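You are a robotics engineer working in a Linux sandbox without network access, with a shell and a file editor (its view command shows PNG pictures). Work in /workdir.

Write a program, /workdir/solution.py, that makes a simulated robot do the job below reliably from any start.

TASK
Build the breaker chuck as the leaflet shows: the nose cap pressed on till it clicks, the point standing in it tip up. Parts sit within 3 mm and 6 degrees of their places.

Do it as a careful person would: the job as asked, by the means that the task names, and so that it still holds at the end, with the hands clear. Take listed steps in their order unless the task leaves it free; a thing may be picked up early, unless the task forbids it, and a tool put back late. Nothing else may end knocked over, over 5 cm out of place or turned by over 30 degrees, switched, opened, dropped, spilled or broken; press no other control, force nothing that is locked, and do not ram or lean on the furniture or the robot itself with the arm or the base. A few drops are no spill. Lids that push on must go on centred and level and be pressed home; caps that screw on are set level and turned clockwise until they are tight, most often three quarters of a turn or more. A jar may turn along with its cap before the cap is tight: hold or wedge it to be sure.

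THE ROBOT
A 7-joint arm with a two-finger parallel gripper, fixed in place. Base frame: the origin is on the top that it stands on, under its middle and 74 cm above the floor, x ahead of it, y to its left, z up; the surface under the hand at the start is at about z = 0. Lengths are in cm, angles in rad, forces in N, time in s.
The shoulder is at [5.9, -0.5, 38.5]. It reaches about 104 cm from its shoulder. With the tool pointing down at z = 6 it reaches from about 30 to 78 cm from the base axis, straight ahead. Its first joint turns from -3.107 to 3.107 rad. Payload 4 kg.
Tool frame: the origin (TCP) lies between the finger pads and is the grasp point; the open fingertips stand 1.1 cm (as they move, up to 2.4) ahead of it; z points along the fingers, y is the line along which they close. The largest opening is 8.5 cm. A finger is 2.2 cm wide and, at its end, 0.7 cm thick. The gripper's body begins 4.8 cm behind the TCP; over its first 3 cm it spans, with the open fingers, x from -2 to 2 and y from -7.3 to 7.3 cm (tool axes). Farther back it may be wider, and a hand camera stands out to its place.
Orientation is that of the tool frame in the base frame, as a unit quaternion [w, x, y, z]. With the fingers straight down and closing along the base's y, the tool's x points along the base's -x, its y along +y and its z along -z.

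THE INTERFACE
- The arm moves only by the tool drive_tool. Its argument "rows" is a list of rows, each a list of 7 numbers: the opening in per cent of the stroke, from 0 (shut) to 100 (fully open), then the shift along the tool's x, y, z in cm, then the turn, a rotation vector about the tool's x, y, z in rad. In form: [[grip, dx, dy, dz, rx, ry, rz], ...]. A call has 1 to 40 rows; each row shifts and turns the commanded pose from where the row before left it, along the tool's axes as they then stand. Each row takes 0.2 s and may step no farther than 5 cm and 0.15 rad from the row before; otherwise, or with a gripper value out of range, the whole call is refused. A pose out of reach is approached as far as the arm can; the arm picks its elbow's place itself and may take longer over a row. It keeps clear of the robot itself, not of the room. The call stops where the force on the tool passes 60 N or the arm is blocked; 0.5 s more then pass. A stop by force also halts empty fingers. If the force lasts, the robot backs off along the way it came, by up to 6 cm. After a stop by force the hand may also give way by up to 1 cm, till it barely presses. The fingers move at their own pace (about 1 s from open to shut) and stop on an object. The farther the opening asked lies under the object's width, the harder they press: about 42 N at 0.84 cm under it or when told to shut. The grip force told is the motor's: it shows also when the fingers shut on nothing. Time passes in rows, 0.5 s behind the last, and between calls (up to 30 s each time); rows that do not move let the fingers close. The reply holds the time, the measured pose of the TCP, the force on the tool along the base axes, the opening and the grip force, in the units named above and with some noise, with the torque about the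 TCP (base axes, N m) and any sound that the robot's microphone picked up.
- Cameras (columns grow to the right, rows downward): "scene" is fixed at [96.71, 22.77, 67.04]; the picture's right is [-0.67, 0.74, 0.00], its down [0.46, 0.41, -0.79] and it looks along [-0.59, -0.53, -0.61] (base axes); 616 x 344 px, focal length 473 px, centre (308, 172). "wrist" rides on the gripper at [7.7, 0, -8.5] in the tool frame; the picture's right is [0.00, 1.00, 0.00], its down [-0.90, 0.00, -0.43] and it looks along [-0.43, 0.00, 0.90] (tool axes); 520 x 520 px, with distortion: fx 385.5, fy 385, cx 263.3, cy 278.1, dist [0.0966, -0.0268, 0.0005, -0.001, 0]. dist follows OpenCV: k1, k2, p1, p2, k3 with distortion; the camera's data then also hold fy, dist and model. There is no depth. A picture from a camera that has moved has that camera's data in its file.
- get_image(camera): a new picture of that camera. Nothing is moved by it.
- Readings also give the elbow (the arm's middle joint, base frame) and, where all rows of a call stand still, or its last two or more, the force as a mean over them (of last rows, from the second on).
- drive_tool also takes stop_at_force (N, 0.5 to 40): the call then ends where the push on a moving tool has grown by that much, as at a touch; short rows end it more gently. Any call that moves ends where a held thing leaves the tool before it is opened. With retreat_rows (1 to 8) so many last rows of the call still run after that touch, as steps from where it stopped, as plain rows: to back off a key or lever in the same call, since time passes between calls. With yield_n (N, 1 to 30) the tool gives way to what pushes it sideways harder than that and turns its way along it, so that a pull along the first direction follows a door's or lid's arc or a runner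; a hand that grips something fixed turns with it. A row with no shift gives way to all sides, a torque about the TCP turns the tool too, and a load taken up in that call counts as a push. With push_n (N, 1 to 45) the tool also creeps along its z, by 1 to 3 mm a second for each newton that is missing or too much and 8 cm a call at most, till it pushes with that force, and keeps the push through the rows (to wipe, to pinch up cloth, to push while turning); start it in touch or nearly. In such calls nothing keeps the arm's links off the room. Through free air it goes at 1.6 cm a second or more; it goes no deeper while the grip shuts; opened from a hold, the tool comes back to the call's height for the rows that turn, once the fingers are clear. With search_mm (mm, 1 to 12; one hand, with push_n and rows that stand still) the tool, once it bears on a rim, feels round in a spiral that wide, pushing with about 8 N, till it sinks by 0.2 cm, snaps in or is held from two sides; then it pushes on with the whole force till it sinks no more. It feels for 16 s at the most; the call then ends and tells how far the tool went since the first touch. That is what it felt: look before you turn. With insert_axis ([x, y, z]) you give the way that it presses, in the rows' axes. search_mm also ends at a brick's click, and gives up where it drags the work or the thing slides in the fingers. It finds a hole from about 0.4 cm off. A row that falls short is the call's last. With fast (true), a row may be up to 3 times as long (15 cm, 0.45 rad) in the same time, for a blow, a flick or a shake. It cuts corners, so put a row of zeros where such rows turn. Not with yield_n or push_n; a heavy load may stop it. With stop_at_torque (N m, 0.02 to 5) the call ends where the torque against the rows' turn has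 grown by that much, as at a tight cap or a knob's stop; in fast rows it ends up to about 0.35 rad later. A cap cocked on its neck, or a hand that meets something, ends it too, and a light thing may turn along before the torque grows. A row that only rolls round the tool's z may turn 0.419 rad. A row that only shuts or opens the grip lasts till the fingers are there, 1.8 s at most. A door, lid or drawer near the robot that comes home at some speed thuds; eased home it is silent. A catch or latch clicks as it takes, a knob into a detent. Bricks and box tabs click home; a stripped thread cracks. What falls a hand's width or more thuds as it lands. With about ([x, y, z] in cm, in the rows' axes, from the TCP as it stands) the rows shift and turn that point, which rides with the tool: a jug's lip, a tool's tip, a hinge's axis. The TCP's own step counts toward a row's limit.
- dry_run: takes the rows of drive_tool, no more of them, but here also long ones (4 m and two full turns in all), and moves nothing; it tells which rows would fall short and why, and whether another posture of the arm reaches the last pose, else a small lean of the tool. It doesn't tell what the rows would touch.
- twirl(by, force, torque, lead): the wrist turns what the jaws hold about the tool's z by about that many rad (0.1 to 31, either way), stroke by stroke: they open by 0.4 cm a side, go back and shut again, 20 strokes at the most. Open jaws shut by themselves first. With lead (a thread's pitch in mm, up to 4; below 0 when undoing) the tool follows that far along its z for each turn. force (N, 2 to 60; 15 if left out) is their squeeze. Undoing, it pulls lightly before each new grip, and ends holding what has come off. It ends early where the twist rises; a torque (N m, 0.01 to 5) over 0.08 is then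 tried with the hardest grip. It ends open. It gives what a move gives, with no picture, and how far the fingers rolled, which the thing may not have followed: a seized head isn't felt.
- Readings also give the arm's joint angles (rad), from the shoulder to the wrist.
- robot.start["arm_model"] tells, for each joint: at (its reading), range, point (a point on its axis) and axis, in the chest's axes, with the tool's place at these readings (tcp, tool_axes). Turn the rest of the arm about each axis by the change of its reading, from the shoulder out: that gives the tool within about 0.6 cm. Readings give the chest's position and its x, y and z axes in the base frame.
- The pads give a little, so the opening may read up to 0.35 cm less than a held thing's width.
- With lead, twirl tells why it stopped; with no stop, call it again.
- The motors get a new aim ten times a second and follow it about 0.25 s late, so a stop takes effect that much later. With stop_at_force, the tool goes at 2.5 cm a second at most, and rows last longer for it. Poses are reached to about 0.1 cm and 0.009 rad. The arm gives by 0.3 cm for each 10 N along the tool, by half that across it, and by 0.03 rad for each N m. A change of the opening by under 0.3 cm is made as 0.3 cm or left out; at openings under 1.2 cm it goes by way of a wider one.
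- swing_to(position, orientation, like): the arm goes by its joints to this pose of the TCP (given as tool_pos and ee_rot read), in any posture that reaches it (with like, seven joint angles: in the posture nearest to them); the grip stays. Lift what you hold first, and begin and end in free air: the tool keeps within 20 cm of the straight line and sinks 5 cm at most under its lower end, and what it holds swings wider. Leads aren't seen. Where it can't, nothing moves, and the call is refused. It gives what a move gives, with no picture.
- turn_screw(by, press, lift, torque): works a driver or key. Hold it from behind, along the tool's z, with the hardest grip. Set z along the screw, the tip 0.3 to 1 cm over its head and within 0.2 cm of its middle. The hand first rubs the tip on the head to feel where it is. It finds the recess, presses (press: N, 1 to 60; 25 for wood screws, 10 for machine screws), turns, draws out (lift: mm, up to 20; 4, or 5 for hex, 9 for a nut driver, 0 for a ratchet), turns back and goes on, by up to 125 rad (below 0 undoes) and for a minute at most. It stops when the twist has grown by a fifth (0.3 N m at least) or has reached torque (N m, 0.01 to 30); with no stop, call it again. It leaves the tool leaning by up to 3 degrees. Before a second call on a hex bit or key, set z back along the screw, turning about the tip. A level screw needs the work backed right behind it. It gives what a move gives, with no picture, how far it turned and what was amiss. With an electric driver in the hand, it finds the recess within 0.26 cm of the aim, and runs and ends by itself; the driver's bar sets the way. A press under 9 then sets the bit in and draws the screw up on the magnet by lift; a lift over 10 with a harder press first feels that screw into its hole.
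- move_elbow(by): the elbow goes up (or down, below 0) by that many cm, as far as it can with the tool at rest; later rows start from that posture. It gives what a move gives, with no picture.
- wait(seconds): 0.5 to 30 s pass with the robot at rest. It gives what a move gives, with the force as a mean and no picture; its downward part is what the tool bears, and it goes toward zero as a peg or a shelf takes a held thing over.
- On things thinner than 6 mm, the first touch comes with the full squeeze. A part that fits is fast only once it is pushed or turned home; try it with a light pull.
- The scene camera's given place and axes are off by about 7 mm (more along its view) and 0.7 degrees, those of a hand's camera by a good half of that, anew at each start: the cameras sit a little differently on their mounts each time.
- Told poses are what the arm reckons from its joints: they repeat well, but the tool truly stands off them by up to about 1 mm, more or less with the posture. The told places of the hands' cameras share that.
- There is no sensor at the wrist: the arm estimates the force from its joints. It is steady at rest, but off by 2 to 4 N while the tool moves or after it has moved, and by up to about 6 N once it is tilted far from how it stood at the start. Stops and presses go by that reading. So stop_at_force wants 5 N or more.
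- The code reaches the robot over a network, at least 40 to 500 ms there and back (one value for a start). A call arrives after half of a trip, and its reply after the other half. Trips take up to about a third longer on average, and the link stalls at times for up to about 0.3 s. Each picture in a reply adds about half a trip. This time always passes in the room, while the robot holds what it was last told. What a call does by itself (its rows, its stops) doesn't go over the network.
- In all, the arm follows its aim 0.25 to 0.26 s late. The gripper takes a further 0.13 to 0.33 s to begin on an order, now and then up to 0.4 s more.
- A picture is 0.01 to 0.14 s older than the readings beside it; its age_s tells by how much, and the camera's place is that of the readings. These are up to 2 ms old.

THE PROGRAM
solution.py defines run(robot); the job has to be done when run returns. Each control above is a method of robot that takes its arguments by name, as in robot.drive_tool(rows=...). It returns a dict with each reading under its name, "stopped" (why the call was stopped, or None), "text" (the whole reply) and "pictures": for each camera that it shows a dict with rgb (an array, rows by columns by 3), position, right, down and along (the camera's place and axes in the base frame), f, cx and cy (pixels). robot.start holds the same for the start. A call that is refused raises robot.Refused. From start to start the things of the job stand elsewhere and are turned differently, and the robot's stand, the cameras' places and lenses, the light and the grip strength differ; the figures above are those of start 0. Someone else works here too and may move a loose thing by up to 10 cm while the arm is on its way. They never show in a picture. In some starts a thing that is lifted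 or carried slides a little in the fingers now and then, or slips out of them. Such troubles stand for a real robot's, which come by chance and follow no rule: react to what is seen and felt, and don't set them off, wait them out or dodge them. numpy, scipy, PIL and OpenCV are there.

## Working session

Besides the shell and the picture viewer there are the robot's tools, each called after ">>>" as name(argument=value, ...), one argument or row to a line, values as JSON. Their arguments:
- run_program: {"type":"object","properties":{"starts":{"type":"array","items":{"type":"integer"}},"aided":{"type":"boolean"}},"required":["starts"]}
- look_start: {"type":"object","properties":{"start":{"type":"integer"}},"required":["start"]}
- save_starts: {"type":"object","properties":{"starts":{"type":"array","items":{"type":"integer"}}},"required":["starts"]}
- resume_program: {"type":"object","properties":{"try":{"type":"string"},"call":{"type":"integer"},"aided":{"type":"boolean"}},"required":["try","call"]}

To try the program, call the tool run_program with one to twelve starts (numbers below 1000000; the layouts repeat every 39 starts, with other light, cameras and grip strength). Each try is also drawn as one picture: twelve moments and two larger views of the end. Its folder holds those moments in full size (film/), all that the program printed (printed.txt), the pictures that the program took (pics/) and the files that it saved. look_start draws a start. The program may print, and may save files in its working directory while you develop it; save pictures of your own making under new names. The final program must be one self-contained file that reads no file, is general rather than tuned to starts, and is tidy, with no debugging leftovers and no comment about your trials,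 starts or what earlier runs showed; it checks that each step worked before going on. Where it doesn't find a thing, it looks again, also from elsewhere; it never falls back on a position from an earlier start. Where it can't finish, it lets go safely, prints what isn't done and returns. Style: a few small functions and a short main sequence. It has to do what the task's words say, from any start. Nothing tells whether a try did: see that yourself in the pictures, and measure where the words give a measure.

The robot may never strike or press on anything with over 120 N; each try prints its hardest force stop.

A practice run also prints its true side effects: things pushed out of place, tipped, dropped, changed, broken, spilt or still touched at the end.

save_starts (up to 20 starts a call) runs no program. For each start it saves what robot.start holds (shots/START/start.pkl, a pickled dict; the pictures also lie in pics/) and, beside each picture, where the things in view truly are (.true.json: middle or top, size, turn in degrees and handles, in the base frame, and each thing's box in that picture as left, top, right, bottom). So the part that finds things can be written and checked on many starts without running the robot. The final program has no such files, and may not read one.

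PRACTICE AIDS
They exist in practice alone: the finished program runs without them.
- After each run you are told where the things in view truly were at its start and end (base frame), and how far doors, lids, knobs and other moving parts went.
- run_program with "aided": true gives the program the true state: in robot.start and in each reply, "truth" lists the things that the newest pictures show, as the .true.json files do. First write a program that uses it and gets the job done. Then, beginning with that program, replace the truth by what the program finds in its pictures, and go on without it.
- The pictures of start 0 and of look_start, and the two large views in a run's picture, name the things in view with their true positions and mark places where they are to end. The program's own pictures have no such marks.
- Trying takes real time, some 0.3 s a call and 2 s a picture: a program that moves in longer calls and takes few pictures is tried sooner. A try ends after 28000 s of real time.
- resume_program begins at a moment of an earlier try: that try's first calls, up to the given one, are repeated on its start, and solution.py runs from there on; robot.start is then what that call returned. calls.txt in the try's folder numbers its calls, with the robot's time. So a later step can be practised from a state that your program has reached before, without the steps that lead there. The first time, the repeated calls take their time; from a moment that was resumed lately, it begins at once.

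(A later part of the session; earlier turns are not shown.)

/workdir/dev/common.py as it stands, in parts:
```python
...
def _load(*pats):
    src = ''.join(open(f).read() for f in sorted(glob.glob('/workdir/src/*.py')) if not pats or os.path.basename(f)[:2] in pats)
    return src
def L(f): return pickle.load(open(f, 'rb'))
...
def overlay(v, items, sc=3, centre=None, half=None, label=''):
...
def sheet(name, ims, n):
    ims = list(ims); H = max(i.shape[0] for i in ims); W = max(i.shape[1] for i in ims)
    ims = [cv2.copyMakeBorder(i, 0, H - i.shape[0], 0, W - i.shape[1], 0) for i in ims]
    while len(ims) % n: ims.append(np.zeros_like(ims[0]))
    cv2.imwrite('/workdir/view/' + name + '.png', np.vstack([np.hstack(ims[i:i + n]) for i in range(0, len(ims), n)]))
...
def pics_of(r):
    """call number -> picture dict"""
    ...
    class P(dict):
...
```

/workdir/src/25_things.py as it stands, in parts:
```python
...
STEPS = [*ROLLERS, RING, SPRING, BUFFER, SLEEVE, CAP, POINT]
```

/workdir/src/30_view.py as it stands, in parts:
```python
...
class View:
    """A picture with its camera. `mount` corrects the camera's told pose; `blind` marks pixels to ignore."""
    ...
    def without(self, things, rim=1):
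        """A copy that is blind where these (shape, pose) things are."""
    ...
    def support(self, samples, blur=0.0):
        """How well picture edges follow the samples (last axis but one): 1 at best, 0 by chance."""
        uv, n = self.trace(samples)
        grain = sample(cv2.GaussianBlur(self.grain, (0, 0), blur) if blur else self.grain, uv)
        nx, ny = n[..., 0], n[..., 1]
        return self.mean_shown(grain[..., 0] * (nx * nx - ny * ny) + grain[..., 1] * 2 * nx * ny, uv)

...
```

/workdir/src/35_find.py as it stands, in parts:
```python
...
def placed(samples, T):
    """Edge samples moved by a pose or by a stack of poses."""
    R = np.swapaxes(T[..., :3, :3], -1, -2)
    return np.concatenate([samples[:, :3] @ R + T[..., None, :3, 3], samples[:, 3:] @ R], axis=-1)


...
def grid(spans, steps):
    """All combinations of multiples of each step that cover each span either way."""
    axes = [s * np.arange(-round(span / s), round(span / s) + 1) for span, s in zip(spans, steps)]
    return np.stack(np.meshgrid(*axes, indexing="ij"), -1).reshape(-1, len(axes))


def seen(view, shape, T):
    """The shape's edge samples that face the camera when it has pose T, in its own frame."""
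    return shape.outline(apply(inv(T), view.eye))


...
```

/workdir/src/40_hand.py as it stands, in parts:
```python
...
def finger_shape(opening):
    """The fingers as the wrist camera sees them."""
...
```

```bash
cd /workdir && cat src/70_job.py dev/devtail.py dev/build.py dev/common.py dev/crop.py
```

```text
# ---------------------------------------------------------------- taking a part

ABOVE = 8.0     # height from which the hand looks at a part before it takes it


def grasp_pose(part, yaw, tilt):
    """The tool's pose in the part's frame. A roller is held by the pads' inner edge, to spare room at the tube."""
    corner = 1.1 * (np.cos(tilt) + abs(np.sin(tilt)))
    pad = (part.low + corner) * Z + (corner - 0.5) * (part in ROLLERS) * level(yaw)
    return pose(pad) @ tool_turn(yaw, tilt) @ pose((1.1 - fingertip(part.width)) * Z)


def load_balls(part, hold):
    """Balls that fill the held part, like those of the hand."""
    n = int(np.ceil(part.height / part.width))
    centres = apply(hold, np.outer((np.arange(n) + 0.5) * part.height / n, Z))
    return np.c_[centres, np.tile([np.hypot(part.width, part.height / n) / 2, 3], (n, 1))]


def seats(arm, where, part):
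    """The poses that the part may have in the chuck, its x axis towards the camera, and a cost for each."""
    if part not in ROLLERS:
        return [(where[SPINDLE] @ pose(part.seat * Z, a * Z), 0) for a in YAWS]
    pockets = [where[SPINDLE] @ pose(turn=a * Z) @ pose([POCKET_X, 0, part.seat]) for a in (0, np.pi)]
    pockets.sort(key=lambda T: -np.linalg.norm(T[:3, 3] - arm.model.foot))
    taken = [where[other] for other in ROLLERS if other is not part and other in where]
    return [(T, 10 * i) for i, T in enumerate(pockets) if all(apart(T, other) > 2 for other in taken)]


def best_seat(arm, where, part, hold):
    """The seat that the hand reaches best when the part has this pose in it, and its cost."""
    options = seats(arm, where, part)
    tools = np.array([T @ inv(hold) for T, _ in options])
    top = part.entry - part.seat
    cost = arm.model.cost(tools, [0, top + 1, top + 5], hand_balls(part.width + 0.6), obstacles(where, part))
    cost += [extra for _, extra in options]
    return options[cost.argmin()][0], cost.min()


def plan_grasp(arm, where, part):
    """The best tool pose for taking the part and putting it in, and the part's pose in the hand."""
    tilts = (-15, -12, -20, -25, -30, -35) if part in ROLLERS else (12, 0, 24, 36, 44, 52, 60, -12, -24, -36)
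    plans = []
    for tilt in np.array(tilts) * DEG:
        hold = inv(grasp_pose(part, 0, tilt))
        tools = np.array([where[part] @ grasp_pose(part, a, tilt) for a in YAWS])
        cost = arm.model.cost(tools, [0, 3, ABOVE], hand_balls(part.width + 2), obstacles(where, part))
        if part in ROLLERS:
            cost += 5 * (1 - np.abs(tools[:, :3, 1] @ where[RACK][:3, 1]))
        if np.isfinite(cost.min()):
            total = cost.min() + best_seat(arm, where, part, hold)[1] + (2 if tilt > 0 else 6) * abs(tilt - tilts[0] * DEG)
            plans.append((total, tools[cost.argmin()], hold, tilt))
    if not plans or not np.isfinite(min(plan[0] for plan in plans)):
        raise Setback(f"the {part.name} is out of reach")
    best = min(plans, key=lambda plan: plan[0])
    note("plan", part.name, where[part][:3, 3], "cost", best[0], "tilt", best[3] / DEG, "yaw", heading(-np.cross(best[1][:3, 1], Z)) / DEG)  # DEV
    return best[1:3]


def locate(arm, where, part, view):
    """Measures the part anew in a close picture; forgets it if it isn't there."""
    if part.in_rack and where[part][2, 3] > 0.2:
        clear = view.without([(other, where[other]) for other in STEPS if other.in_rack and other in where])
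        rack = fit(clear, RACK, where[RACK], [1.2, 1.2, 0, 0, 0, 0.06])
        note("rack", rack[:3, 3], heading(rack[:3, 0]) / DEG, edge_match(clear, RACK, rack))  # DEV
        for other in STEPS:
            if other.in_rack and other in where and apart(where[other], where[RACK] @ pose(other.in_rack)) < 0.5:
                where[other] = rack @ pose(other.in_rack)
        where[RACK] = rack
        clear = view.without([(RACK, shifted(rack, -3 * Z))][:0])
        T = fit(clear, part, where[part], [0.05, 0.05, 0, 0, 0, 0])
        note("racked", T[:3, 3] - where[part][:3, 3], edge_match(clear, part, T), merit(clear, part, T))  # DEV
    else:
        clear = view.without([(other, T) for other, T in where.items() if other is not part])
        T, quality = find(clear, part, where.pop(part)[:3, 3], 13)
        note("close", part.name, quality, T[:3, 3])  # DEV
        if quality > SURE:
            where[part] = T


def take(arm, where, part):
    """Grips the part and lifts it. Returns its pose in the hand."""
    for _ in range(4):
        if part not in where:
            search(arm, where, [part])
        tool, hold = plan_grasp(arm, where, part)
        arm.grip(min(part.width + 2, STROKE))
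        arm.travel(shifted(tool, ABOVE * Z), where)
        before = where[part]
        locate(arm, where, part, arm.look())
        if part in where and apart(where[part], before) < 0.8:
            break
    else:
        raise Setback(f"the {part.name} can't be pinned down")
    tool = shifted(tool, where[part][:3, 3] - before[:3, 3])
    arm.move(shifted(tool, (ABOVE - 1) * Z))
    reached = arm.move(shifted(tool, 1.5 * Z), 0.5, force=10) and arm.move(tool, 0.25, force=10)
    if not reached and arm.tool[2, 3] > tool[2, 3] + 0.3:
        arm.rise(ABOVE)
        raise Setback(f"the fingers met something at the {part.name}")
    arm.grip(part.width - part.squeeze)
    note("gripped", arm.width, arm.reply["grip_force"], "off", (inv(tool) @ arm.tool)[:3, 3])  # DEV
    hold = inv(arm.tool) @ tool @ hold
    hold[1, 3] = 0
    hold = in_hand(arm, part, hold, arm.look())  # DEV
    arm.rise(3, 0.6)
    arm.rise(ABOVE - 3)
    del where[part]
    return in_hand(arm, part, hold, arm.look())


def squashed(part, width):
    """The part's shape between fingers that are this far apart."""
    flat = min(width / part.width, 1) if part.soft else 1
    return replace(part, edges=[edge * np.tile([flat ** -0.9, flat, 1], 2) for edge in part.edges])


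def in_hand(arm, part, hold, view):
    """The part's pose in the hand as the picture shows it."""
    pivot = arm.tool @ pose((fingertip(part.width) - 1.1) * Z)
    shape = squashed(part, arm.width)
    still = fit(view, shape, arm.tool @ hold, [0.08, 0.05, 0.06, 0.003, 0.008, 0], pivot)
    slid = fit(view, shape, arm.tool @ hold, [0.6, 0.05, 0.8, 0.003, 0.2, 0], pivot)
    matches = [edge_match(view, shape, T) for T in (still, slid)]
    record("hand", part=part.name, hold=hold, tool=arm.tool, mount=arm.mount, width=arm.width, still=still, slid=slid)  # DEV
    d = [inv(pivot) @ T @ inv(hold) @ inv(arm.tool) @ pivot for T in (still, slid)]  # DEV
    note("in hand", *[x for D in d for x in (D[:3, 3], turn_between(np.eye(4), D)[1] / DEG)], np.array(matches), "w", arm.width, arm.reply["grip_force"], truth(arm, part))  # DEV
    if max(matches) < 0.2 or arm.width < part.width - 0.7:
        raise Setback(f"the {part.name} isn't in the hand")
    return inv(arm.tool) @ (slid if matches[1] > matches[0] + 0.15 else still)


# ---------------------------------------------------------------- putting it in

def refit_spindle(view, where, hidden):
    """The spindle's pose as the arm reckons in its present posture."""
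    clear = view.without(hidden + [(t, T) for t, T in where.items() if t in STEPS], rim=3)
    T = fit(clear, SPINDLE, where[SPINDLE], [0.1, 0.1, 0.05, 0.002, 0.002, 0.002])
    record("spindle", T=T, S=where[SPINDLE])  # DEV
    note("spindle", T[:3, 3] - where[SPINDLE][:3, 3], edge_match(clear, SPINDLE, T))  # DEV
    return T


def line_up(arm, where, part, hold, seat):
    """Brings the held part just over its rim. Returns its pose in the hand and the tool's pose at the seat."""
    over = (part.entry - part.seat + 0.6) * Z
    for _ in range(3):
        arm.move(shifted(seat @ inv(hold), over), 1.0, force=10)
        view = arm.look()
        hold = in_hand(arm, part, hold, view)
        spindle = refit_spindle(view, where, [(part, arm.tool @ hold)])
        place = apply(spindle @ inv(where[SPINDLE]), seat[:3, 3] + over) - over
        tool = pose(place, seat[:3, :3]) @ inv(hold)
        note("line up", (tool @ hold)[:3, 3] + over - (arm.tool @ hold)[:3, 3], "aim off", arm.tool[:3, 3] - arm.aim[:3, 3], turn_between(arm.aim, arm.tool) / DEG)  # DEV
        if apart(shifted(tool, over), arm.aim) < 0.35:
            break
    arm.move(shifted(tool, over), 0.2)
    return hold, tool


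def push_home(arm, tool):
    """Goes down to the tool pose unless something bears. Returns how far above it the tool stands."""
    for force in (7, 10):
        through = arm.move(shifted(tool, -0.1 * Z), 0.2, force=force)
        note("push", arm.tool[:3, 3] - tool[:3, 3], arm.force, through)  # DEV
        if through or arm.tool[2, 3] - tool[2, 3] < 0.2:
            break
    return arm.tool[2, 3] - tool[2, 3]


def put_in(arm, where, part, hold):
    seat, cost = best_seat(arm, where, part, hold)
    if not np.isfinite(cost):
        raise Setback(f"the {part.name}'s place is out of reach")
    over = (part.entry - part.seat + 0.6) * Z
    aside, height = (seat[:3, 0], 9.5) if part in ROLLERS else (0 * X, 3.5)
    arm.travel(shifted(seat @ inv(hold), over + aside + height * Z), where, load_balls(part, hold))
    hold = in_hand(arm, part, hold, arm.look())
    if part in ROLLERS:
        arm.move(shifted(seat @ inv(hold), over + aside + Z), force=12)
    for _ in range(3):
        hold, tool = line_up(arm, where, part, hold, seat)
        if part.soft:
            arm.move(shifted(tool, (part.entry - part.seat - (0.35 if part is BUFFER else 1.0)) * Z), 0.1, force=6)
            note("soft", arm.tool[:3, 3] - tool[:3, 3] + part.seat * Z, arm.force)  # DEV
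            in_hand(arm, part, hold, arm.look())  # DEV
            arm.grip(part.width + 0.3)
            break
        if push_home(arm, tool) < 0.3:
            break
    else:
        raise Setback(f"the {part.name} doesn't go in")
    arm.grip(part.width + 1.5)
    where[part] = seat
    arm.move(shifted(arm.aim, 2 * Z + 0.7 * aside), 0.7)
    arm.rise(max(TUBE_TOP + part.soft, part.seat + part.height) + 3 - arm.aim[2, 3] + fingertip(arm.width))


def press(arm, where, part, opening, force):
    """Presses on the part's top with the fingertips. Returns the height of its foot under that push."""
    top = where[SPINDLE][:3, 3] + (part.seat + part.height + fingertip(opening)) * Z
    tools = np.array([pose(top) @ tool_turn(a, 0) for a in YAWS])
    cost = arm.model.cost(tools, [0, 6], hand_balls(opening), obstacles(where, SPINDLE, *STEPS))
    tool = tools[(cost + [np.linalg.norm(turn_between(arm.aim, T)) for T in tools]).argmin()]
    arm.grip(opening)
    clear = TUBE_TOP + part.height + 0.5 - part.seat - part.height
    arm.travel(shifted(tool, (clear + 2) * Z), where)
    arm.move(shifted(tool, clear * Z))
    arm.move(shifted(tool, -1.0 * Z), 0.12, force=force)
    foot = part.seat + arm.tool[2, 3] - tool[2, 3]
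    note("press", foot, arm.force, arm.width, arm.sounds, truth(arm, part))  # DEV
    arm.move(shifted(tool, (clear + 3) * Z), 1.0)
    return foot


def check(arm, where, part):
    view = arm.look()
    T = fit(view, part, where[part], [0.2, 0.2, 0.6, 0.1, 0.1, 0])
    record("check", part=part.name, where={k.name: v for k, v in where.items()}, tool=arm.tool, mount=arm.mount, width=arm.width)  # DEV
    note("check", part.name, T[:3, 3] - where[part][:3, 3], lean(T) / DEG, edge_match(view, part, where[part]), edge_match(view, part, T), truth(arm, part))  # DEV


def run(robot):
    arm, where = Arm(robot), {}
    survey(arm, where)
    for part in STEPS:
        for _ in range(3):
            try:
                put_in(arm, where, part, take(arm, where, part))
                break
            except Setback as why:
                note("SETBACK", why)
                if arm.reply["grip_force"] > 15 and arm.width > part.width - 0.3:
                    raise
                where.pop(part, None)
        else:
            return
        if part is BUFFER:
            check(arm, where, part)
            press(arm, where, part, 3.0, 6)
        if part is CAP:
            check(arm, where, part)
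            press(arm, where, part, 2.0, 22)
        check(arm, where, part)


np.set_printoptions(precision=2, suppress=True, linewidth=250)
LEVEL = 1
_N = [0]
def note(*a, level=0):
    if level <= LEVEL: print(f'[{_N[0]}]', *[round(float(x), 2) if isinstance(x, (float, np.floating)) else np.array(x) if isinstance(x, list) and x and isinstance(x[0], (float, np.floating)) else x for x in a], flush=True)
_T = [[]]; _R = []
def record(kind, **kw): _R.append(dict(kind=kind, n=_N[0], truth=_T[0], **kw))
def truth(arm, part):
    key = {'point': 'breaker point'}.get(part.name, ' '.join(part.name.split()[-2:]))
    ts = [t for t in _T[0] if key in t['name']]
    if not ts: return ''
    t = min(ts, key=lambda t: np.linalg.norm(np.array(t['centre']) - arm.tool[:3, 3]))
    return f"TRUE {t['centre']} tilt {t['tilt']} in tool {apply(inv(arm.tool), t['centre'])}"
class _Spy:
    def __init__(s, r): s.r = r; s.start = r.start; s.Refused = r.Refused
    def __getattr__(s, k):
        def f(**kw):
            o = getattr(s.r, k)(**kw); _N[0] += 1
            if 'truth' in o: _T[0] = o['truth']
            if o.get('heard'): note('HEARD', o['heard'])
            return o
        return f
_run = run
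def run(robot):
    import traceback, time
    t = time.process_time()
    try: _run(_Spy(robot))
    except Exception: print(traceback.format_exc())
    import pickle; pickle.dump(_R, open('records.pkl', 'wb'))
    print('cpu', time.process_time() - t)
import glob, sys
src = ''.join(open(f).read() for f in sorted(glob.glob('/workdir/src/*.py')))
if 'final' in sys.argv: src = ''.join(l for l in src.splitlines(True) if '# DEV' not in l)
else: src += open('/workdir/dev/devtail.py').read()
open('/workdir/solution.py', 'w').write(src); compile(src, 'solution.py', 'exec'); print(len(src.splitlines()), 'lines')
import pickle, json, glob, sys, time, os
def _load(*pats):
    src = ''.join(open(f).read() for f in sorted(glob.glob('/workdir/src/*.py')) if not pats or os.path.basename(f)[:2] in pats)
    return src
def L(f): return pickle.load(open(f, 'rb'))
def pic(f): return list(L(f)['pictures'].values())[0]
import numpy as np, cv2
def overlay(v, items, sc=3, centre=None, half=None, label=''):
    im = cv2.resize((255 * (v.rgb[:, :, ::-1] / 255) ** .8).astype(np.uint8), None, fx=sc, fy=sc, interpolation=cv2.INTER_CUBIC)
    im[cv2.resize(v.blind, None, fx=sc, fy=sc, interpolation=cv2.INTER_NEAREST) > 0, 2] += 40
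    for P in items:
        for u in (v.project(P[:, :3]) + .5) * sc - .5:
            if np.abs(u).max() < 1e4: cv2.circle(im, (int(round(u[0])), int(round(u[1]))), 1, (0, 255, 0), -1)
    if centre is not None:
        h = half; u = (v.project(np.asarray(centre, float)) * sc).astype(int); u = np.clip(u, h, np.array(im.shape[1::-1]) - h)
        im = im[u[1] - h:u[1] + h, u[0] - h:u[0] + h].copy()
    cv2.putText(im, label, (4, 14), 0, .45, (0, 255, 255), 1)
    return im
def sheet(name, ims, n):
    ims = list(ims); H = max(i.shape[0] for i in ims); W = max(i.shape[1] for i in ims)
    ims = [cv2.copyMakeBorder(i, 0, H - i.shape[0], 0, W - i.shape[1], 0) for i in ims]
    while len(ims) % n: ims.append(np.zeros_like(ims[0]))
    cv2.imwrite('/workdir/view/' + name + '.png', np.vstack([np.hstack(ims[i:i + n]) for i in range(0, len(ims), n)]))
def run_dir(r):
    return r if os.path.isdir(str(r)) else sorted(glob.glob(f'/workdir/runs/{int(r):03d}_*'))[0]
def pics_of(r):
    """call number -> picture dict"""
    d = run_dir(r); calls = [int(l.split()[0]) for l in open(d + '/calls.txt') if 'get_image' in l]
    fs = [f for f in sorted(glob.glob(d + '/pics/*.png'), key=lambda f: int(os.path.basename(f).split('_')[0])) if not os.path.basename(f).startswith('000')]
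    if len(fs) != len(calls): print('mismatch', len(fs), len(calls))
    class P(dict):
        def __missing__(s, n):
            f = fs[calls.index(n)]; j = json.load(open(f[:-3] + 'json')); j['rgb'] = cv2.imread(f)[:, :, ::-1].copy(); j['file'] = f
            return j
    p = P(); p.calls = calls
    return p
"""crop.py run x0,y0,x1,y1 scale ncols calls..."""
from common import *
P = pics_of(sys.argv[1]); x0, y0, x1, y1 = map(int, sys.argv[2].split(',')); sc = float(sys.argv[3]); ims = []
for n in map(int, sys.argv[5:]):
    im = cv2.resize((255 * (P[n]['rgb'][y0:y1, x0:x1, ::-1] / 255) ** .75).astype(np.uint8), None, fx=sc, fy=sc, interpolation=cv2.INTER_CUBIC if sc > 1 else cv2.INTER_AREA)
    cv2.putText(im, str(n), (4, 14), 0, .5, (0, 255, 255), 1); ims.append(im)
sheet('a', ims, int(sys.argv[4]))
```

```bash
cd /workdir && ls runs; grep -v -E "spot|travel" runs/010_start2/printed.txt | cut -c1-260 | head -120
```

```text
002_start1
004_start0
005_start0
006_start0
007_start0
008_start0
009_start0
010_start0
010_start1
010_start2
010_start3
010_start4
010_start5
[4] rack ends [0.42 0.17]
[6] calib [44.25 34.47  0.82] 8.93 0.83
[9] calib [44.66 34.46  0.66] 8.94 0.63
[12] calib [44.63 34.81  0.63] 9.01 0.67
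[15] calib [44.2  34.4   0.68] 8.87 0.78
[15] mount [0.16 0.01 0.71] [ 0.48  0.04 -0.22] spindle [44.46 34.46] 9.14 rms px 0.51
[15] pockets [2.9  2.39]
[15] plan first locking roller [28.92 35.94  2.  ] cost 3.45 tilt -15.0 yaw 24.28
[19] rack [25.07 35.42  0.  ] 9.29 0.93
[19] racked [-0.02 -0.03  0.  ] 0.52 0.34
[23] gripped 1.2 36.4 off [ 0.01  0.04 -0.  ]
[24] in hand [-0.08  0.1   0.  ] 0.0 [-0.58  0.09  0.62] -3.28 [0.46 0.58] w 1.2 36.4 TRUE [29.5, 36.2, 3.4] tilt 1 in tool [-0.37 -0.05  2.69]
[27] in hand [-0.01  0.    0.07] 0.03 [0.02 0.   0.03] 0.22 [0.58 0.57] w 1.2 36.5 TRUE [29.5, 36.2, 11.4] tilt 1 in tool [-0.42 -0.03  2.66]
[30] in hand [ 0.02  0.08 -0.08] 0.04 [ 0.11  0.07 -0.18] -0.18 [0.7  0.68] w 1.2 36.1 TRUE [47.6, 35.1, 15.1] tilt 1 in tool [-0.39  0.03  2.64]
[33] in hand [ 0.07 -0.02 -0.  ] -0.03 [ 0.1  -0.01 -0.04] -0.46 [0.59 0.58] w 1.2 36.5 TRUE [46.6, 35.0, 5.6] tilt 1 in tool [-0.39 -0.01  2.71]
[33] spindle [0.09 0.   0.11] 0.7
[33] line up [ 0.   -0.04  0.1 ] aim off [0.01 0.02 0.03] [-0.15  0.23 -0.04]
[35] push [-0.08 -0.06 -0.12] [-2.8 -3.   1.9] True
[39] check first locking roller [-0.2  -0.03 -0.05] 2.78 0.37 0.48 TRUE [46.5, 35.0, 3.8] tilt 0 in tool [ 1.51 -0.13 12.67]
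[39] plan second locking roller [25.27 35.46  2.  ] cost 13.77 tilt -20.0 yaw 9.29
[42] rack [25.06 35.46  0.  ] 9.15 0.93
[42] racked [-0.06 -0.    0.  ] 0.53 0.27
[46] gripped 1.2 38.8 off [ 0.05  0.02 -0.02]
[47] in hand [-0.08  0.11 -0.  ] -0.01 [-0.74  0.09  0.83] -4.94 [0.43 0.55] w 1.2 38.8 TRUE [25.3, 35.5, 3.4] tilt 2 in tool [-0.44 -0.01  2.86]
[50] in hand [0.02 0.01 0.  ] 0.04 [ 0.04  0.01 -0.02] 0.28 [0.63 0.62] w 1.2 39.1 TRUE [25.3, 35.6, 11.4] tilt 2 in tool [-0.4  -0.1   2.88]
[53] in hand [ 0.03 -0.13  0.  ] 0.01 [ 0.78 -0.08 -0.92] 3.06 [0.45 0.46] w 1.2 38.2 TRUE [41.4, 33.9, 15.1] tilt 2 in tool [-0.44  0.07  2.81]
[56] in hand [ 0.02 -0.11  0.01] 0.01 [ 0.02 -0.11  0.01] -0.13 [0.47 0.48] w 1.2 38.1 TRUE [42.4, 34.1, 5.6] tilt 2 in tool [-0.41 -0.03  2.8 ]
[56] spindle [-0.03 -0.03  0.06] 0.7
[56] line up [-0.05  0.1   0.11] aim off [ 0.02 -0.01 -0.03] [0.14 0.04 0.18]
[58] push [ 0.09  0.05 -0.07] [2.1 1.3 1.1] True
[62] check second locking roller [0.19 0.02 0.01] 3.5 0.35 0.46 TRUE [42.5, 34.3, 3.8] tilt 0 in tool [ 2.2   0.07 12.57]
[62] plan locking ring [53.4  42.42  0.  ] cost 1.01 tilt 12.0 yaw 30.0
[67] close locking ring 0.77 [53.71 42.55 -0.  ]
[71] gripped 5.92 36.3 off [ 0.   -0.01  0.06]
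[72] in hand [-0.07  0.08  0.03] -0.14 [-0.07  0.08  0.05] -0.44 [0.76 0.76] w 5.92 36.3 TRUE [53.8, 42.6, 1.1] tilt 0 in tool [-0.17  0.01  2.05]
[75] in hand [0.01 0.   0.01] 0.01 [0.01 0.   0.02] 0.03 [0.75 0.75] w 5.92 35.9 TRUE [53.7, 42.6, 9.2] tilt 0 in tool [-0.17 -0.04  2.03]
[78] in hand [-0.   -0.01  0.06] -0.07 [ 0.   -0.01  0.06] -0.17 [0.76 0.75] w 5.92 36.1 TRUE [44.6, 34.6, 16.2] tilt 0 in tool [-0.19 -0.06  2.1 ]
[80] in hand [ 0.02  0.02 -0.04] -0.04 [ 0.03  0.02 -0.05] -0.01 [0.77 0.77] w 5.92 36.1 TRUE [44.6, 34.6, 12.8] tilt 0 in tool [-0.18 -0.06  2.07]
[80] spindle [0.02 0.04 0.03] 0.66
[80] line up [-0.03  0.07 -0.02] aim off [ 0.03 -0.01  0.  ] [ 0.06  0.02 -0.14]
[82] push [ 0.01 -0.02  0.55] [-1.   0.3 -1. ] False
[83] push [ 0.01 -0.02 -0.09] [-3.5  0.   1.3] True
[87] check locking ring [0.1  0.01 0.03] 1.09 0.45 0.53 TRUE [44.6, 34.6, 4.7] tilt 0 in tool [-1.96 -0.03 10.61]
[87] plan coil spring [40.57 47.54  0.  ] cost 1.74 tilt 36.0 yaw 45.0
[91] close coil spring 0.81 [41.01 47.55  0.  ]
[95] gripped 3.56 36.4 off [-0.04  0.01  0.  ]
[96] in hand [-0.03  0.08  0.  ] 0.01 [-0.03  0.08  0.01] 1.57 [0.88 0.88] w 3.56 36.4 TRUE [41.1, 47.6, 1.2] tilt 0 in tool [-0.37  0.02  1.95]
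[99] in hand [0.04 0.   0.02] -0.01 [ 0.06  0.01 -0.05] -11.27 [0.79 0.82] w 3.56 37.0 TRUE [41.1, 47.6, 9.2] tilt 0 in tool [-0.3  -0.01  1.96]
[104] in hand [0.04 0.02 0.01] 0.0 [ 0.1   0.03 -0.05] 5.29 [0.87 0.86] w 3.56 36.9 TRUE [44.6, 34.6, 16.3] tilt 0 in tool [-0.31 -0.07  1.91]
[106] in hand [-0.01  0.03 -0.01] 0.01 [ 0.06  0.02 -0.08] 5.78 [0.91 0.9 ] w 3.56 37.1 TRUE [44.5, 34.6, 12.8] tilt 0 in tool [-0.29 -0.04  1.93]
[106] spindle [-0.01 -0.06  0.  ] 0.6
[106] line up [ 0.04 -0.02  0.06] aim off [-0.05 -0.02 -0.06] [0.05 0.13 0.13]
[108] push [-0.05  0.04 -0.  ] [0.8 2.1 3.3] True
[112] check coil spring [-0.   -0.02 -0.06] 2.93 0.6 0.84 TRUE [44.4, 34.6, 6.9] tilt 0 in tool [-4.74 -0.05  7.91]
[112] plan buffer ring [30.67 18.28  0.  ] cost 2.14 tilt 12.0 yaw 105.0
[118] close buffer ring 0.83 [31.29 18.61  0.  ]
[122] gripped 3.68 0.9 off [ 0.02  0.04 -0.04]
[123] in hand [ 0.03 -0.    0.03] 0.18 [-0.35 -0.03  0.33] 3.33 [0.62 0.83] w 3.68 0.9 TRUE [31.3, 18.8, 0.6] tilt 0 in tool [-0.02  0.02  2.13]
[126] in hand [ 0.02  0.   -0.01] -0.12 [ 0.06  0.   -0.07] -0.2 [0.83 0.82] w 3.68 1.0 TRUE [31.3, 18.7, 8.4] tilt 0 in tool [-0.03 -0.01  2.18]
[130] in hand [ 0.05  0.09 -0.01] -0.12 [0.01 0.1  0.1 ] -1.33 [0.7 0.7] w 3.68 0.1 TRUE [44.8, 34.7, 16.0] tilt 3 in tool [-0.01 -0.02  2.14]
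[132] in hand [-0.01  0.   -0.  ] -0.07 [-0.05  0.    0.07] -0.66 [0.68 0.68] w 3.68 1.4 TRUE [44.7, 34.7, 12.5] tilt 3 in tool [-0.06 -0.    2.14]
[132] spindle [-0.01  0.06  0.03] 0.75
[132] line up [-0.02  0.09  0.06] aim off [ 0.02 -0.01 -0.03] [-0.12 -0.13 -0.03]
[134] soft [ 0.08  0.   10.63] [ 0.9 -0.5 -1. ]
[135] in hand [0.   0.01 0.01] 0.03 [-0.05 -0.   -0.18] 6.51 [0.66 0.64] w 3.68 0.9 TRUE [44.8, 34.8, 11.6] tilt 3 in tool [0.   0.02 2.13]
[140] check buffer ring [ 0.11 -0.23 -0.04] 7.46 0.31 0.51 TRUE [45.1, 35.1, 10.7] tilt 52 in tool [-0.27  0.03  6.4 ]
[144] press 10.71 [ 0.1 -0.4  1.3] 3.0 [] TRUE [45.2, 35.1, 10.7] tilt 53 in tool [0.9  0.09 3.48]
[146] check buffer ring [0.07 0.24 1.07] 0.54 0.27 0.48 TRUE [45.2, 35.1, 10.7] tilt 53 in tool [0.99 0.05 7.26]
[146] plan grip sleeve [57.59 22.85  0.  ] cost 0.15 tilt 12.0 yaw 15.0
[149] close grip sleeve 0.7 [57.83 23.08  0.  ]
[153] gripped 5.32 34.8 off [ 0.   -0.04 -0.02]
[154] in hand [ 0.02  0.11 -0.03] 0.03 [ 0.08  0.12 -0.09] 0.93 [0.76 0.77] w 5.32 34.8 TRUE [57.9, 23.1, 2.0] tilt 0 in tool [-0.15  0.03  2.06]
[157] in hand [0.   0.01 0.  ] 0.1 [ 0.01  0.01 -0.  ] 0.19 [0.75 0.75] w 5.32 34.6 TRUE [57.9, 23.1, 10.0] tilt 0 in tool [-0.08  0.02  2.06]
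[160] in hand [ 0.02 -0.03 -0.08] 0.39 [ 0.02 -0.03 -0.09] 0.91 [0.74 0.74] w 5.32 34.2 TRUE [44.5, 34.6, 17.1] tilt 0 in tool [-0.13  0.03  2.02]
[162] in hand [-0.01  0.02 -0.02] 0.25 [-0.01  0.02 -0.02] 0.44 [0.73 0.73] w 5.32 34.3 TRUE [44.4, 34.5, 13.5] tilt 0 in tool [-0.16  0.01  2.  ]
[162] spindle [-0.03  0.04  0.03] 0.72
[162] line up [-0.01  0.09  0.05] aim off [-0.02 -0.03 -0.04] [ 0.07 -0.05 -0.04]
[164] push [ 0.14 -0.02  5.53] [2.2 1.9 1.2] False
[165] push [0.17 0.01 5.48] [1.5 0.1 1.3] False
[167] in hand [ 0.07 -0.03  0.04] 0.16 [ 0.06 -0.03  0.05] 0.24 [0.73 0.72] w 5.32 33.8 TRUE [44.4, 34.6, 13.4] tilt 1 in tool [-0.08 -0.02  2.06]
[167] spindle [0.   0.08 0.02] 0.74
[167] line up [0.04 0.04 0.13] aim off [-0.08 -0.03 -0.08] [-0.1  -0.1   0.09]
[169] push [0.14 0.04 5.49] [3.2 0.6 1. ] False
[170] push [0.14 0.05 5.46] [ 3.2 -0.4  1.9] False
[172] in hand [-0.07  0.03 -0.02] 0.0 [-0.1   0.03  0.01] -0.47 [0.72 0.71] w 5.32 34.0 TRUE [44.4, 34.6, 13.5] tilt 1 in tool [-0.13 -0.02  2.04]
[172] spindle [-0.02  0.05  0.03] 0.73
[172] line up [0.   0.03 0.04] aim off [-0.01  0.07 -0.02] [-0.06  0.32  0.2 ]
[174] push [ 0.13 -0.01  5.37] [ 2.1 -0.9  0.5] False
[175] push [0.28 0.07 5.2 ] [2.5 0.7 1. ] False
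[175] SETBACK the grip sleeve doesn't go in
Traceback (most recent call last):
  File "solution.py", line 1087, in run
    try: _run(_Spy(robot))
         ~~~~^^^^^^^^^^^^^
  File "solution.py", line 1043, in run
    put_in(arm, where, part, take(arm, where, part))
    ~~~~~~^^^^^^^^^^^^^^^^^^^^^^^^^^^^^^^^^^^^^^^^^^
  File "solution.py", line 1006, in put_in
    raise Setback(f"the {part.name} doesn't go in")
<run_path>.Setback: the grip sleeve doesn't go in

cpu 33.254039153
```

```bash
cd /workdir && for s in 0 1 3 4 5; do echo == $s; grep -E "in hand|gripped|SETBACK|HEARD" runs/010_start$s/printed.txt | cut -c1-220 | head -14; done
```

```text
== 0
[26] gripped 1.2 36.3 off [ 0.09 -0.01 -0.01]
[27] in hand [ 0.   -0.01  0.09] 0.01 [-0.51 -0.02  0.74] -3.61 [0.37 0.57] w 1.2 36.3 TRUE [65.5, -21.3, 3.4] tilt 0 in tool [-0.42 -0.01  2.69]
[30] in hand [-0.08 -0.03  0.  ] 0.02 [ 0.28 -0.03 -0.54] 3.4 [0.46 0.56] w 1.2 36.1 TRUE [65.6, -21.3, 11.4] tilt 0 in tool [-0.44 -0.1   2.67]
[33] in hand [0.11 0.02 0.1 ] 0.08 [ 0.51  0.03 -0.53] 4.33 [0.54 0.61] w 1.2 35.8 TRUE [54.5, -19.0, 15.7] tilt 4 in tool [-0.41  0.04  2.67]
[36] in hand [0.01 0.01 0.01] 0.02 [ 0.39  0.03 -0.59] 4.26 [0.44 0.53] w 1.2 35.7 TRUE [53.4, -19.2, 6.3] tilt 4 in tool [-0.39  0.06  2.64]
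[41] in hand [-0.01  0.01 -0.01] -0.07 [ 0.51  0.01 -0.68] 1.7 [0.44 0.54] w 1.2 36.4 TRUE [53.4, -19.2, 6.3] tilt 2 in tool [-0.41  0.05  2.71]
[46] in hand [0.02 0.01 0.  ] -0.05 [ 0.52  0.03 -0.63] 1.31 [0.46 0.55] w 1.2 36.2 TRUE [53.4, -19.1, 6.3] tilt 1 in tool [-0.4  -0.01  2.64]
[49] SETBACK the first locking roller doesn't go in
== 1
[22] gripped 1.2 20.6 off [ 0.02 -0.   -0.04]
[23] in hand [0.01 0.06 0.01] -0.01 [-0.41  0.09  0.88] -2.8 [0.23 0.51] w 1.2 20.6 TRUE [29.5, 31.2, 3.4] tilt 1 in tool [-0.2   0.02  2.69]
[26] in hand [-0.01 -0.01 -0.01] -0.01 [ 0.22 -0.01 -0.39] 2.15 [0.47 0.51] w 1.2 20.5 TRUE [29.4, 31.3, 11.4] tilt 1 in tool [-0.29 -0.06  2.71]
[29] in hand [-0.01  0.01 -0.01] -0.01 [ 0.27  0.02 -0.49] 3.27 [0.44 0.44] w 1.2 20.1 TRUE [48.3, 30.1, 15.8] tilt 3 in tool [-0.3   0.02  2.71]
[32] in hand [ 0.   -0.01 -0.  ] 0.01 [ 0.29  0.01 -0.49] 2.91 [0.38 0.49] w 1.2 20.4 TRUE [47.4, 30.0, 6.3] tilt 3 in tool [-0.18 -0.01  2.67]
[37] in hand [ 0.02 -0.    0.  ] 0.05 [ 0.28  0.01 -0.33] -0.52 [0.38 0.39] w 1.2 20.1 TRUE [47.3, 29.9, 6.4] tilt 1 in tool [-0.33  0.03  2.66]
[42] in hand [ 0.04 -0.01  0.01] 0.02 [ 0.41  0.01 -0.39] -2.36 [0.44 0.45] w 1.2 20.9 TRUE [47.3, 30.0, 6.5] tilt 2 in tool [-0.33 -0.05  2.58]
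[45] SETBACK the first locking roller doesn't go in
== 3
[23] gripped 1.2 16.4 off [ 0.03 -0.01  0.01]
[24] in hand [-0.06  0.1   0.01] 0.01 [-0.54  0.12  0.6 ] -2.92 [0.32 0.46] w 1.2 16.4 TRUE [39.5, 36.2, 3.4] tilt 2 in tool [-0.35  0.01  2.67]
[27] in hand [0.02 0.02 0.01] 0.04 [-0.01  0.02  0.05] 0.48 [0.53 0.53] w 1.2 16.8 TRUE [39.5, 36.2, 11.5] tilt 2 in tool [-0.36  0.    2.59]
[30] in hand [ 0.08  0.04 -0.  ] 0.02 [-0.06  0.03  0.17] -0.5 [0.58 0.62] w 1.16 16.0 TRUE [57.6, 35.1, 15.1] tilt 1 in tool [-0.43 -0.02  2.74]
[33] in hand [-0.01  0.02  0.01] -0.11 [-0.09  0.01  0.11] -0.45 [0.46 0.48] w 1.16 16.6 TRUE [56.5, 34.9, 5.6] tilt 1 in tool [-0.42  0.09  2.78]
[46] gripped 1.2 18.8 off [-0.02  0.02 -0.02]
[47] in hand [-0.08  0.1   0.  ] -0.01 [-0.59  0.09  0.66] -4.31 [0.38 0.46] w 1.2 18.8 TRUE [35.3, 35.5, 3.4] tilt 3 in tool [-0.31 -0.02  2.83]
[50] in hand [0.04 0.1  0.01] 0.04 [ 0.16  0.1  -0.13] 0.4 [0.63 0.6 ] w 1.2 18.5 TRUE [35.3, 35.5, 11.4] tilt 3 in tool [-0.21 -0.    2.78]
[53] in hand [-0.1  -0.01 -0.01] 0.0 [ 0.3  -0.12 -0.8 ] 12.05 [0.11 0.36] w 1.2 19.2 TRUE [51.4, 33.8, 15.1] tilt 2 in tool [-0.35  0.    2.79]
[56] in hand [-0.07 -0.02 -0.08] 0.02 [ 0.38 -0.05 -0.33] 2.64 [0.17 0.47] w 1.2 18.6 TRUE [52.7, 34.0, 5.1] tilt 1 in tool [-0.15 -0.07  2.75]
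[58] in hand [-0.07  0.02  0.01] -0.01 [-0.14  0.03  0.11] 0.75 [0.45 0.47] w 1.2 18.2 TRUE [52.7, 34.0, 5.1] tilt 2 in tool [-0.15 -0.03  2.68]
[60] in hand [0.02 0.   0.01] 0.05 [-0.04 -0.    0.07] 12.49 [0.39 0.57] w 1.2 17.7 TRUE [52.7, 34.1, 5.1] tilt 2 in tool [-0.12 -0.    2.63]
[65] in hand [0.01 0.09 0.  ] 0.01 [-0.7   0.01  0.81] -0.18 [0.35 0.47] w 1.2 18.5 TRUE [52.7, 34.1, 5.6] tilt 1 in tool [0.13 0.07 2.51]
[70] in hand [ 0.01 -0.    0.01] 0.02 [-0.71 -0.01  0.83] -0.1 [0.42 0.55] w 1.2 18.4 TRUE [52.6, 34.0, 5.6] tilt 1 in tool [0.13 0.05 2.44]
== 4
[23] gripped 1.2 37.8 off [ 0.05  0.01 -0.03]
[24] in hand [0.04 0.1  0.02] 0.04 [-0.61  0.12  0.82] -2.93 [0.52 0.62] w 1.2 37.8 TRUE [39.4, 4.8, 3.4] tilt 1 in tool [-0.38 -0.03  2.72]
[27] in hand [0.   0.06 0.01] -0.04 [-0.09  0.05  0.13] -0.27 [0.56 0.57] w 1.2 37.6 TRUE [39.3, 4.8, 11.4] tilt 1 in tool [-0.41 -0.02  2.73]
[30] in hand [-0.01  0.01  0.  ] -0.02 [-0.13  0.    0.13] 0.26 [0.64 0.64] w 1.2 37.6 TRUE [51.5, -8.8, 15.1] tilt 1 in tool [-0.36  0.01  2.73]
[33] in hand [ 0.   -0.01  0.09] -0.03 [-0.06 -0.02  0.17] 0.15 [0.63 0.63] w 1.16 37.8 TRUE [50.6, -8.2, 5.6] tilt 0 in tool [-0.36  0.01  2.76]
[47] gripped 1.2 41.2 off [ 0.08 -0.   -0.03]
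[48] in hand [0.04 0.12 0.02] 0.05 [-0.46  0.1   0.62] -1.96 [0.59 0.64] w 1.2 41.2 TRUE [36.0, 7.2, 3.4] tilt 1 in tool [-0.4  -0.01  2.7 ]
[51] in hand [0.08 0.03 0.01] -0.06 [-0.04  0.02  0.15] -0.39 [0.66 0.65] w 1.2 40.8 TRUE [35.9, 7.2, 11.4] tilt 1 in tool [-0.4   0.01  2.7 ]
[54] in hand [ 0.01 -0.14  0.01] -0.0 [-0.17 -0.08 -0.15] 12.22 [0.6  0.45] w 1.2 41.5 TRUE [46.2, -5.3, 15.2] tilt 1 in tool [-0.37  0.02  2.69]
[57] in hand [-0.05 -0.04  0.02] -0.01 [-0.16 -0.04  0.16] 0.19 [0.48 0.48] w 1.2 41.3 TRUE [47.0, -5.9, 5.6] tilt 1 in tool [-0.35 -0.08  2.69]
[71] gripped 5.93 39.0 off [-0.03 -0.    0.02]
[72] in hand [-0.05  0.08  0.19] 0.05 [-0.09  0.1   0.25] -0.41 [0.64 0.71] w 5.93 39.0 TRUE [77.2, -26.2, 1.1] tilt 0 in tool [-0.13 -0.02  2.09]
[75] in hand [-0.01  0.06  0.09] -0.07 [-0.01  0.06  0.1 ] -0.2 [0.84 0.84] w 5.93 39.8 TRUE [77.2, -26.3, 9.0] tilt 0 in tool [-0.08  0.04  2.22]
[79] in hand [ 0.05 -0.02 -0.03] -0.12 [ 0.07 -0.02 -0.04] -0.36 [0.82 0.81] w 5.93 39.7 TRUE [48.9, -7.2, 16.4] tilt 0 in tool [-0.15  0.03  2.1 ]
== 5
[23] gripped 1.2 19.9 off [0.06 0.02 0.01]
[24] in hand [ 0.02 -0.09  0.01] -0.01 [-0.46 -0.08  0.65] -3.54 [0.51 0.61] w 1.2 19.9 TRUE [44.5, 31.3, 3.4] tilt 1 in tool [-0.39  0.05  2.67]
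[27] in hand [-0.04  0.02  0.02] -0.05 [-0.21  0.06  0.24] -0.51 [0.52 0.57] w 1.2 20.4 TRUE [44.4, 31.3, 11.4] tilt 1 in tool [-0.51  0.02  2.71]
[30] in hand [-0.03  0.01  0.  ] -0.08 [-0.11  0.01  0.1 ] -0.26 [0.62 0.65] w 1.2 20.5 TRUE [62.5, 30.1, 15.1] tilt 1 in tool [-0.47 -0.05  2.72]
[33] in hand [-0.02  0.03 -0.01] 0.01 [-0.05  0.03  0.03] 0.36 [0.45 0.45] w 1.2 20.0 TRUE [61.6, 29.9, 5.6] tilt 1 in tool [-0.42  0.02  2.7 ]
[47] gripped 1.2 18.7 off [ 0.01  0.   -0.01]
[48] in hand [ 0.03 -0.03  0.02] 0.08 [-0.5  -0.02  0.71] -3.29 [0.49 0.52] w 1.2 18.7 TRUE [40.3, 30.7, 3.4] tilt 0 in tool [-0.39 -0.04  2.7 ]
[51] in hand [-0.02 -0.02  0.  ] -0.1 [-0.05 -0.03  0.05] -0.82 [0.73 0.72] w 1.2 18.8 TRUE [40.3, 30.6, 11.4] tilt 0 in tool [-0.36  0.02  2.65]
[55] in hand [0.11 0.08 0.09] 0.06 [0.04 0.08 0.17] 0.83 [0.63 0.64] w 1.2 19.3 TRUE [56.3, 29.2, 15.1] tilt 0 in tool [-0.35  0.03  2.73]
[58] in hand [-0.06 -0.02 -0.06] -0.01 [-0.07 -0.02 -0.05] -0.02 [0.58 0.58] w 1.2 19.2 TRUE [57.4, 29.3, 5.8] tilt 0 in tool [-0.44 -0.02  2.64]
[72] gripped 5.96 18.1 off [-0.    0.02 -0.06]
[73] in hand [ 0.07 -0.11  0.13] -0.1 [ 0.04 -0.09  0.19] -0.6 [0.73 0.73] w 5.96 18.1 TRUE [52.7, 39.9, 1.1] tilt 0 in tool [-0.1   0.02  2.18]
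[76] in hand [-0.03  0.01  0.03] 0.02 [-0.07  0.01  0.06] 0.57 [0.71 0.75] w 5.96 18.3 TRUE [52.6, 39.9, 9.0] tilt 0 in tool [-0.13 -0.02  2.26]
[79] in hand [-0.09  0.06  0.01] -0.22 [-0.08  0.06  0.03] -0.76 [0.7  0.71] w 5.96 18.5 TRUE [59.5, 29.5, 16.2] tilt 0 in tool [-0.2   0.03  2.23]
```

```bash
cd /workdir && python dev/crop.py runs/010_start3 170,230,350,410 2.2 4 24 27 30 33 47 50 53 56 && cp view/a.png view/b.png && python dev/crop.py runs/010_start2 130,180,390,440 1.6 4 123 126 130 132 135 140 146 162
```

```text
(no output)
```

View /workdir/view/b.png

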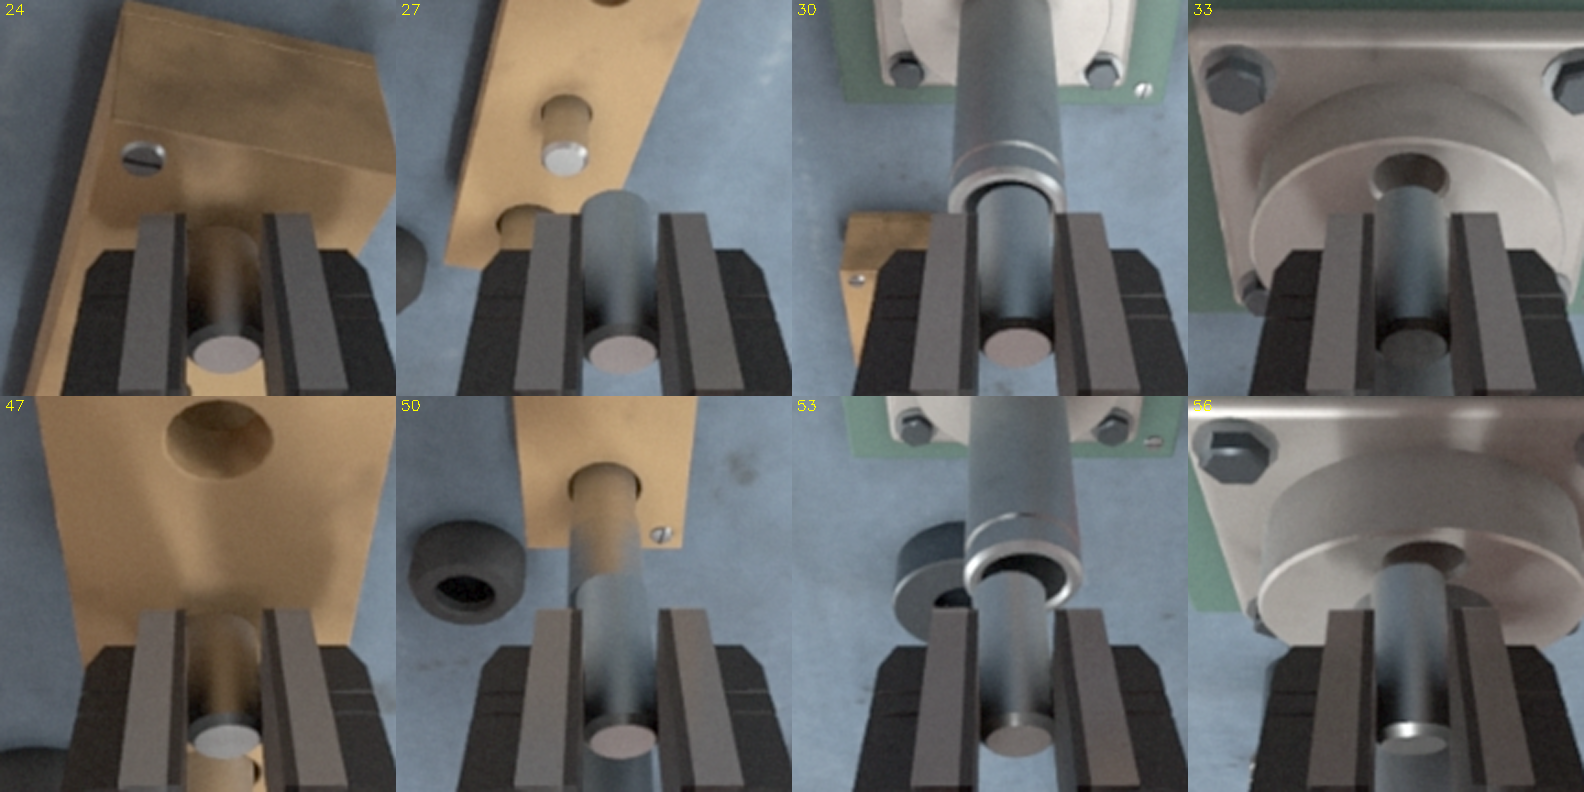

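View /workdir/view/a.png

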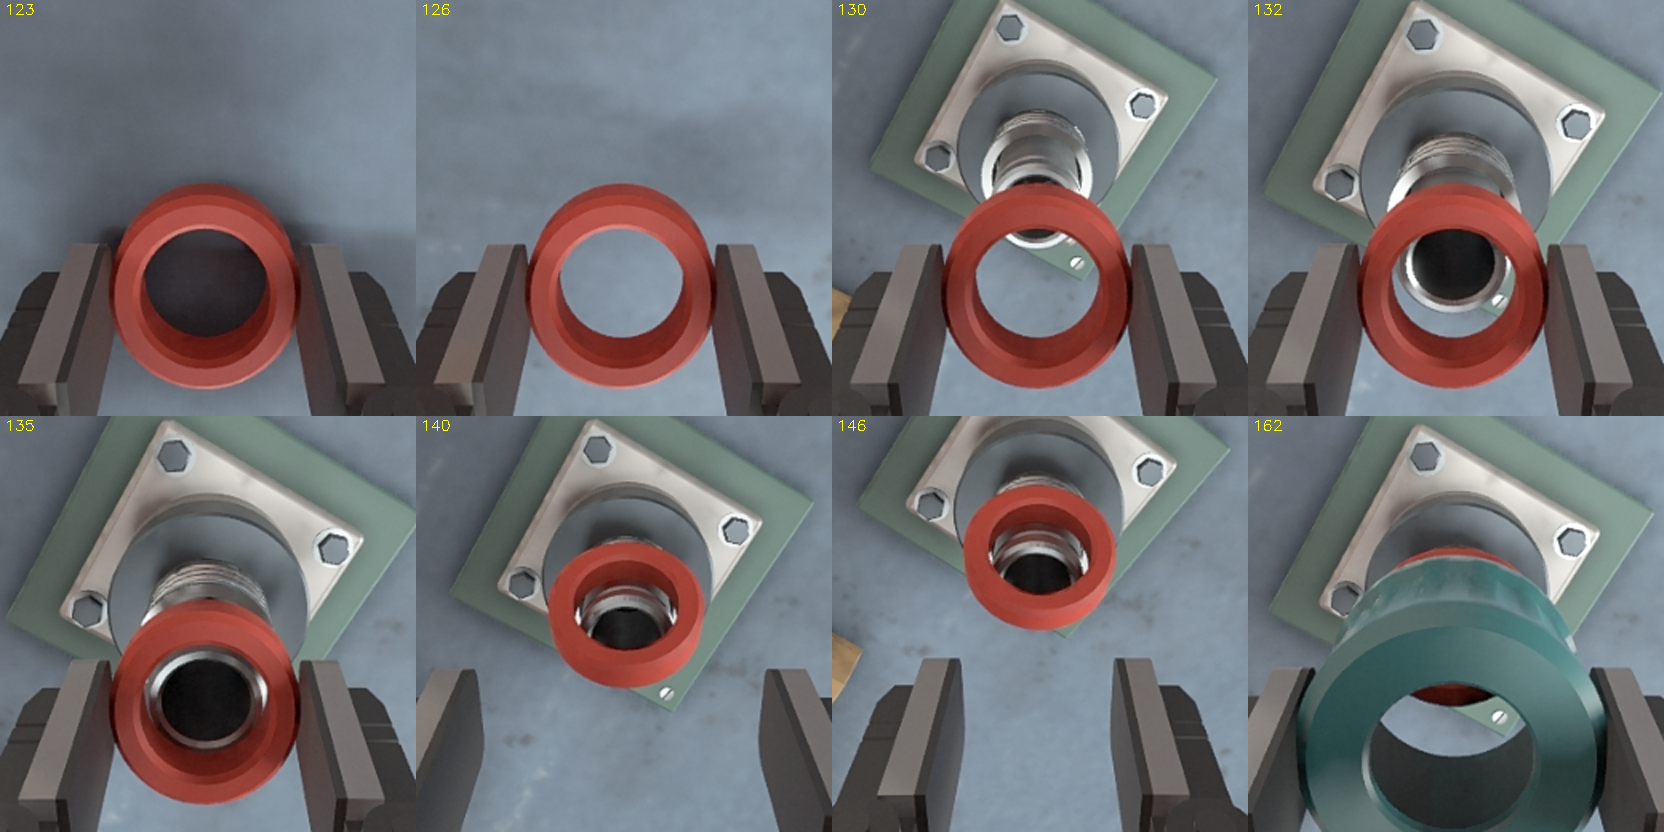

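```bash
cd /workdir && cat > dev/h1.py <<'EOF'
from common import *
import common
exec(common._load())
ims=[]
for d in sorted(glob.glob('runs/009_*')+glob.glob('runs/010_*')):
    R=L(d+'/records.pkl'); P=pics_of(d); first={}
    for r in R:
        if r['kind']!='hand': continue
        part=[p for p in STEPS if p.name==r['part']][0]
        if not part.soft: continue
        if part.name in first: continue
        first[part.name]=1
        v=View(P[r['n']], r['mount']).without([(finger_shape(r['width']), r['tool'])])
        T=r['tool']@r['hold']
        def sh(x):
            return replace(part, edges=[e*np.tile([1+x[2]*2/part.width,1+x[3]*2/part.width,1],2) for e in part.edges])
        # grid then local search
        best=None
        G=grid([0.15,0.15,0.2,0.2],[0.05]*4)
        flat=(r['width']-part.width)/2
        S0=seen(v,part,T)
        def mk(x): 
            S=S0*np.tile([1+x[2]*2/part.width,1+x[3]*2/part.width,1],2); S[:,:2]+=x[:2]; return placed(S,T)
        G=G+[0,0,-flat*0.7,flat]
        sc=v.support(np.array([mk(x) for x in G]),blur=1.0)
        x=G[sc.argmax()]
        G=grid([0.04]*4,[0.01,0.01,0.01,0.01])+x
        sc=v.support(np.array([mk(x) for x in G]))
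        x=G[sc.argmax()]
        print(d,r['n'],part.name,'w',r['width'],'half squeeze',round(flat,2),'fit',x.round(2),round(sc.max(),2))
        ims.append(overlay(v,[mk(x)],3,T[:3,3]+0.5*Z,240,f"{d} {r['n']}"))
sheet('a',ims[:6],3)
EOF
python dev/h1.py
```

```text
Traceback (most recent call last):
  File "/workdir/dev/h1.py", line 6, in <module>
    R=L(d+'/records.pkl'); P=pics_of(d); first={}
  File "/workdir/dev/common.py", line 5, in L
    def L(f): return pickle.load(open(f, 'rb'))
                                 ~~~~^^^^^^^^^
FileNotFoundError: [Errno 2] No such file or directory: 'runs/009_start0/records.pkl'
```

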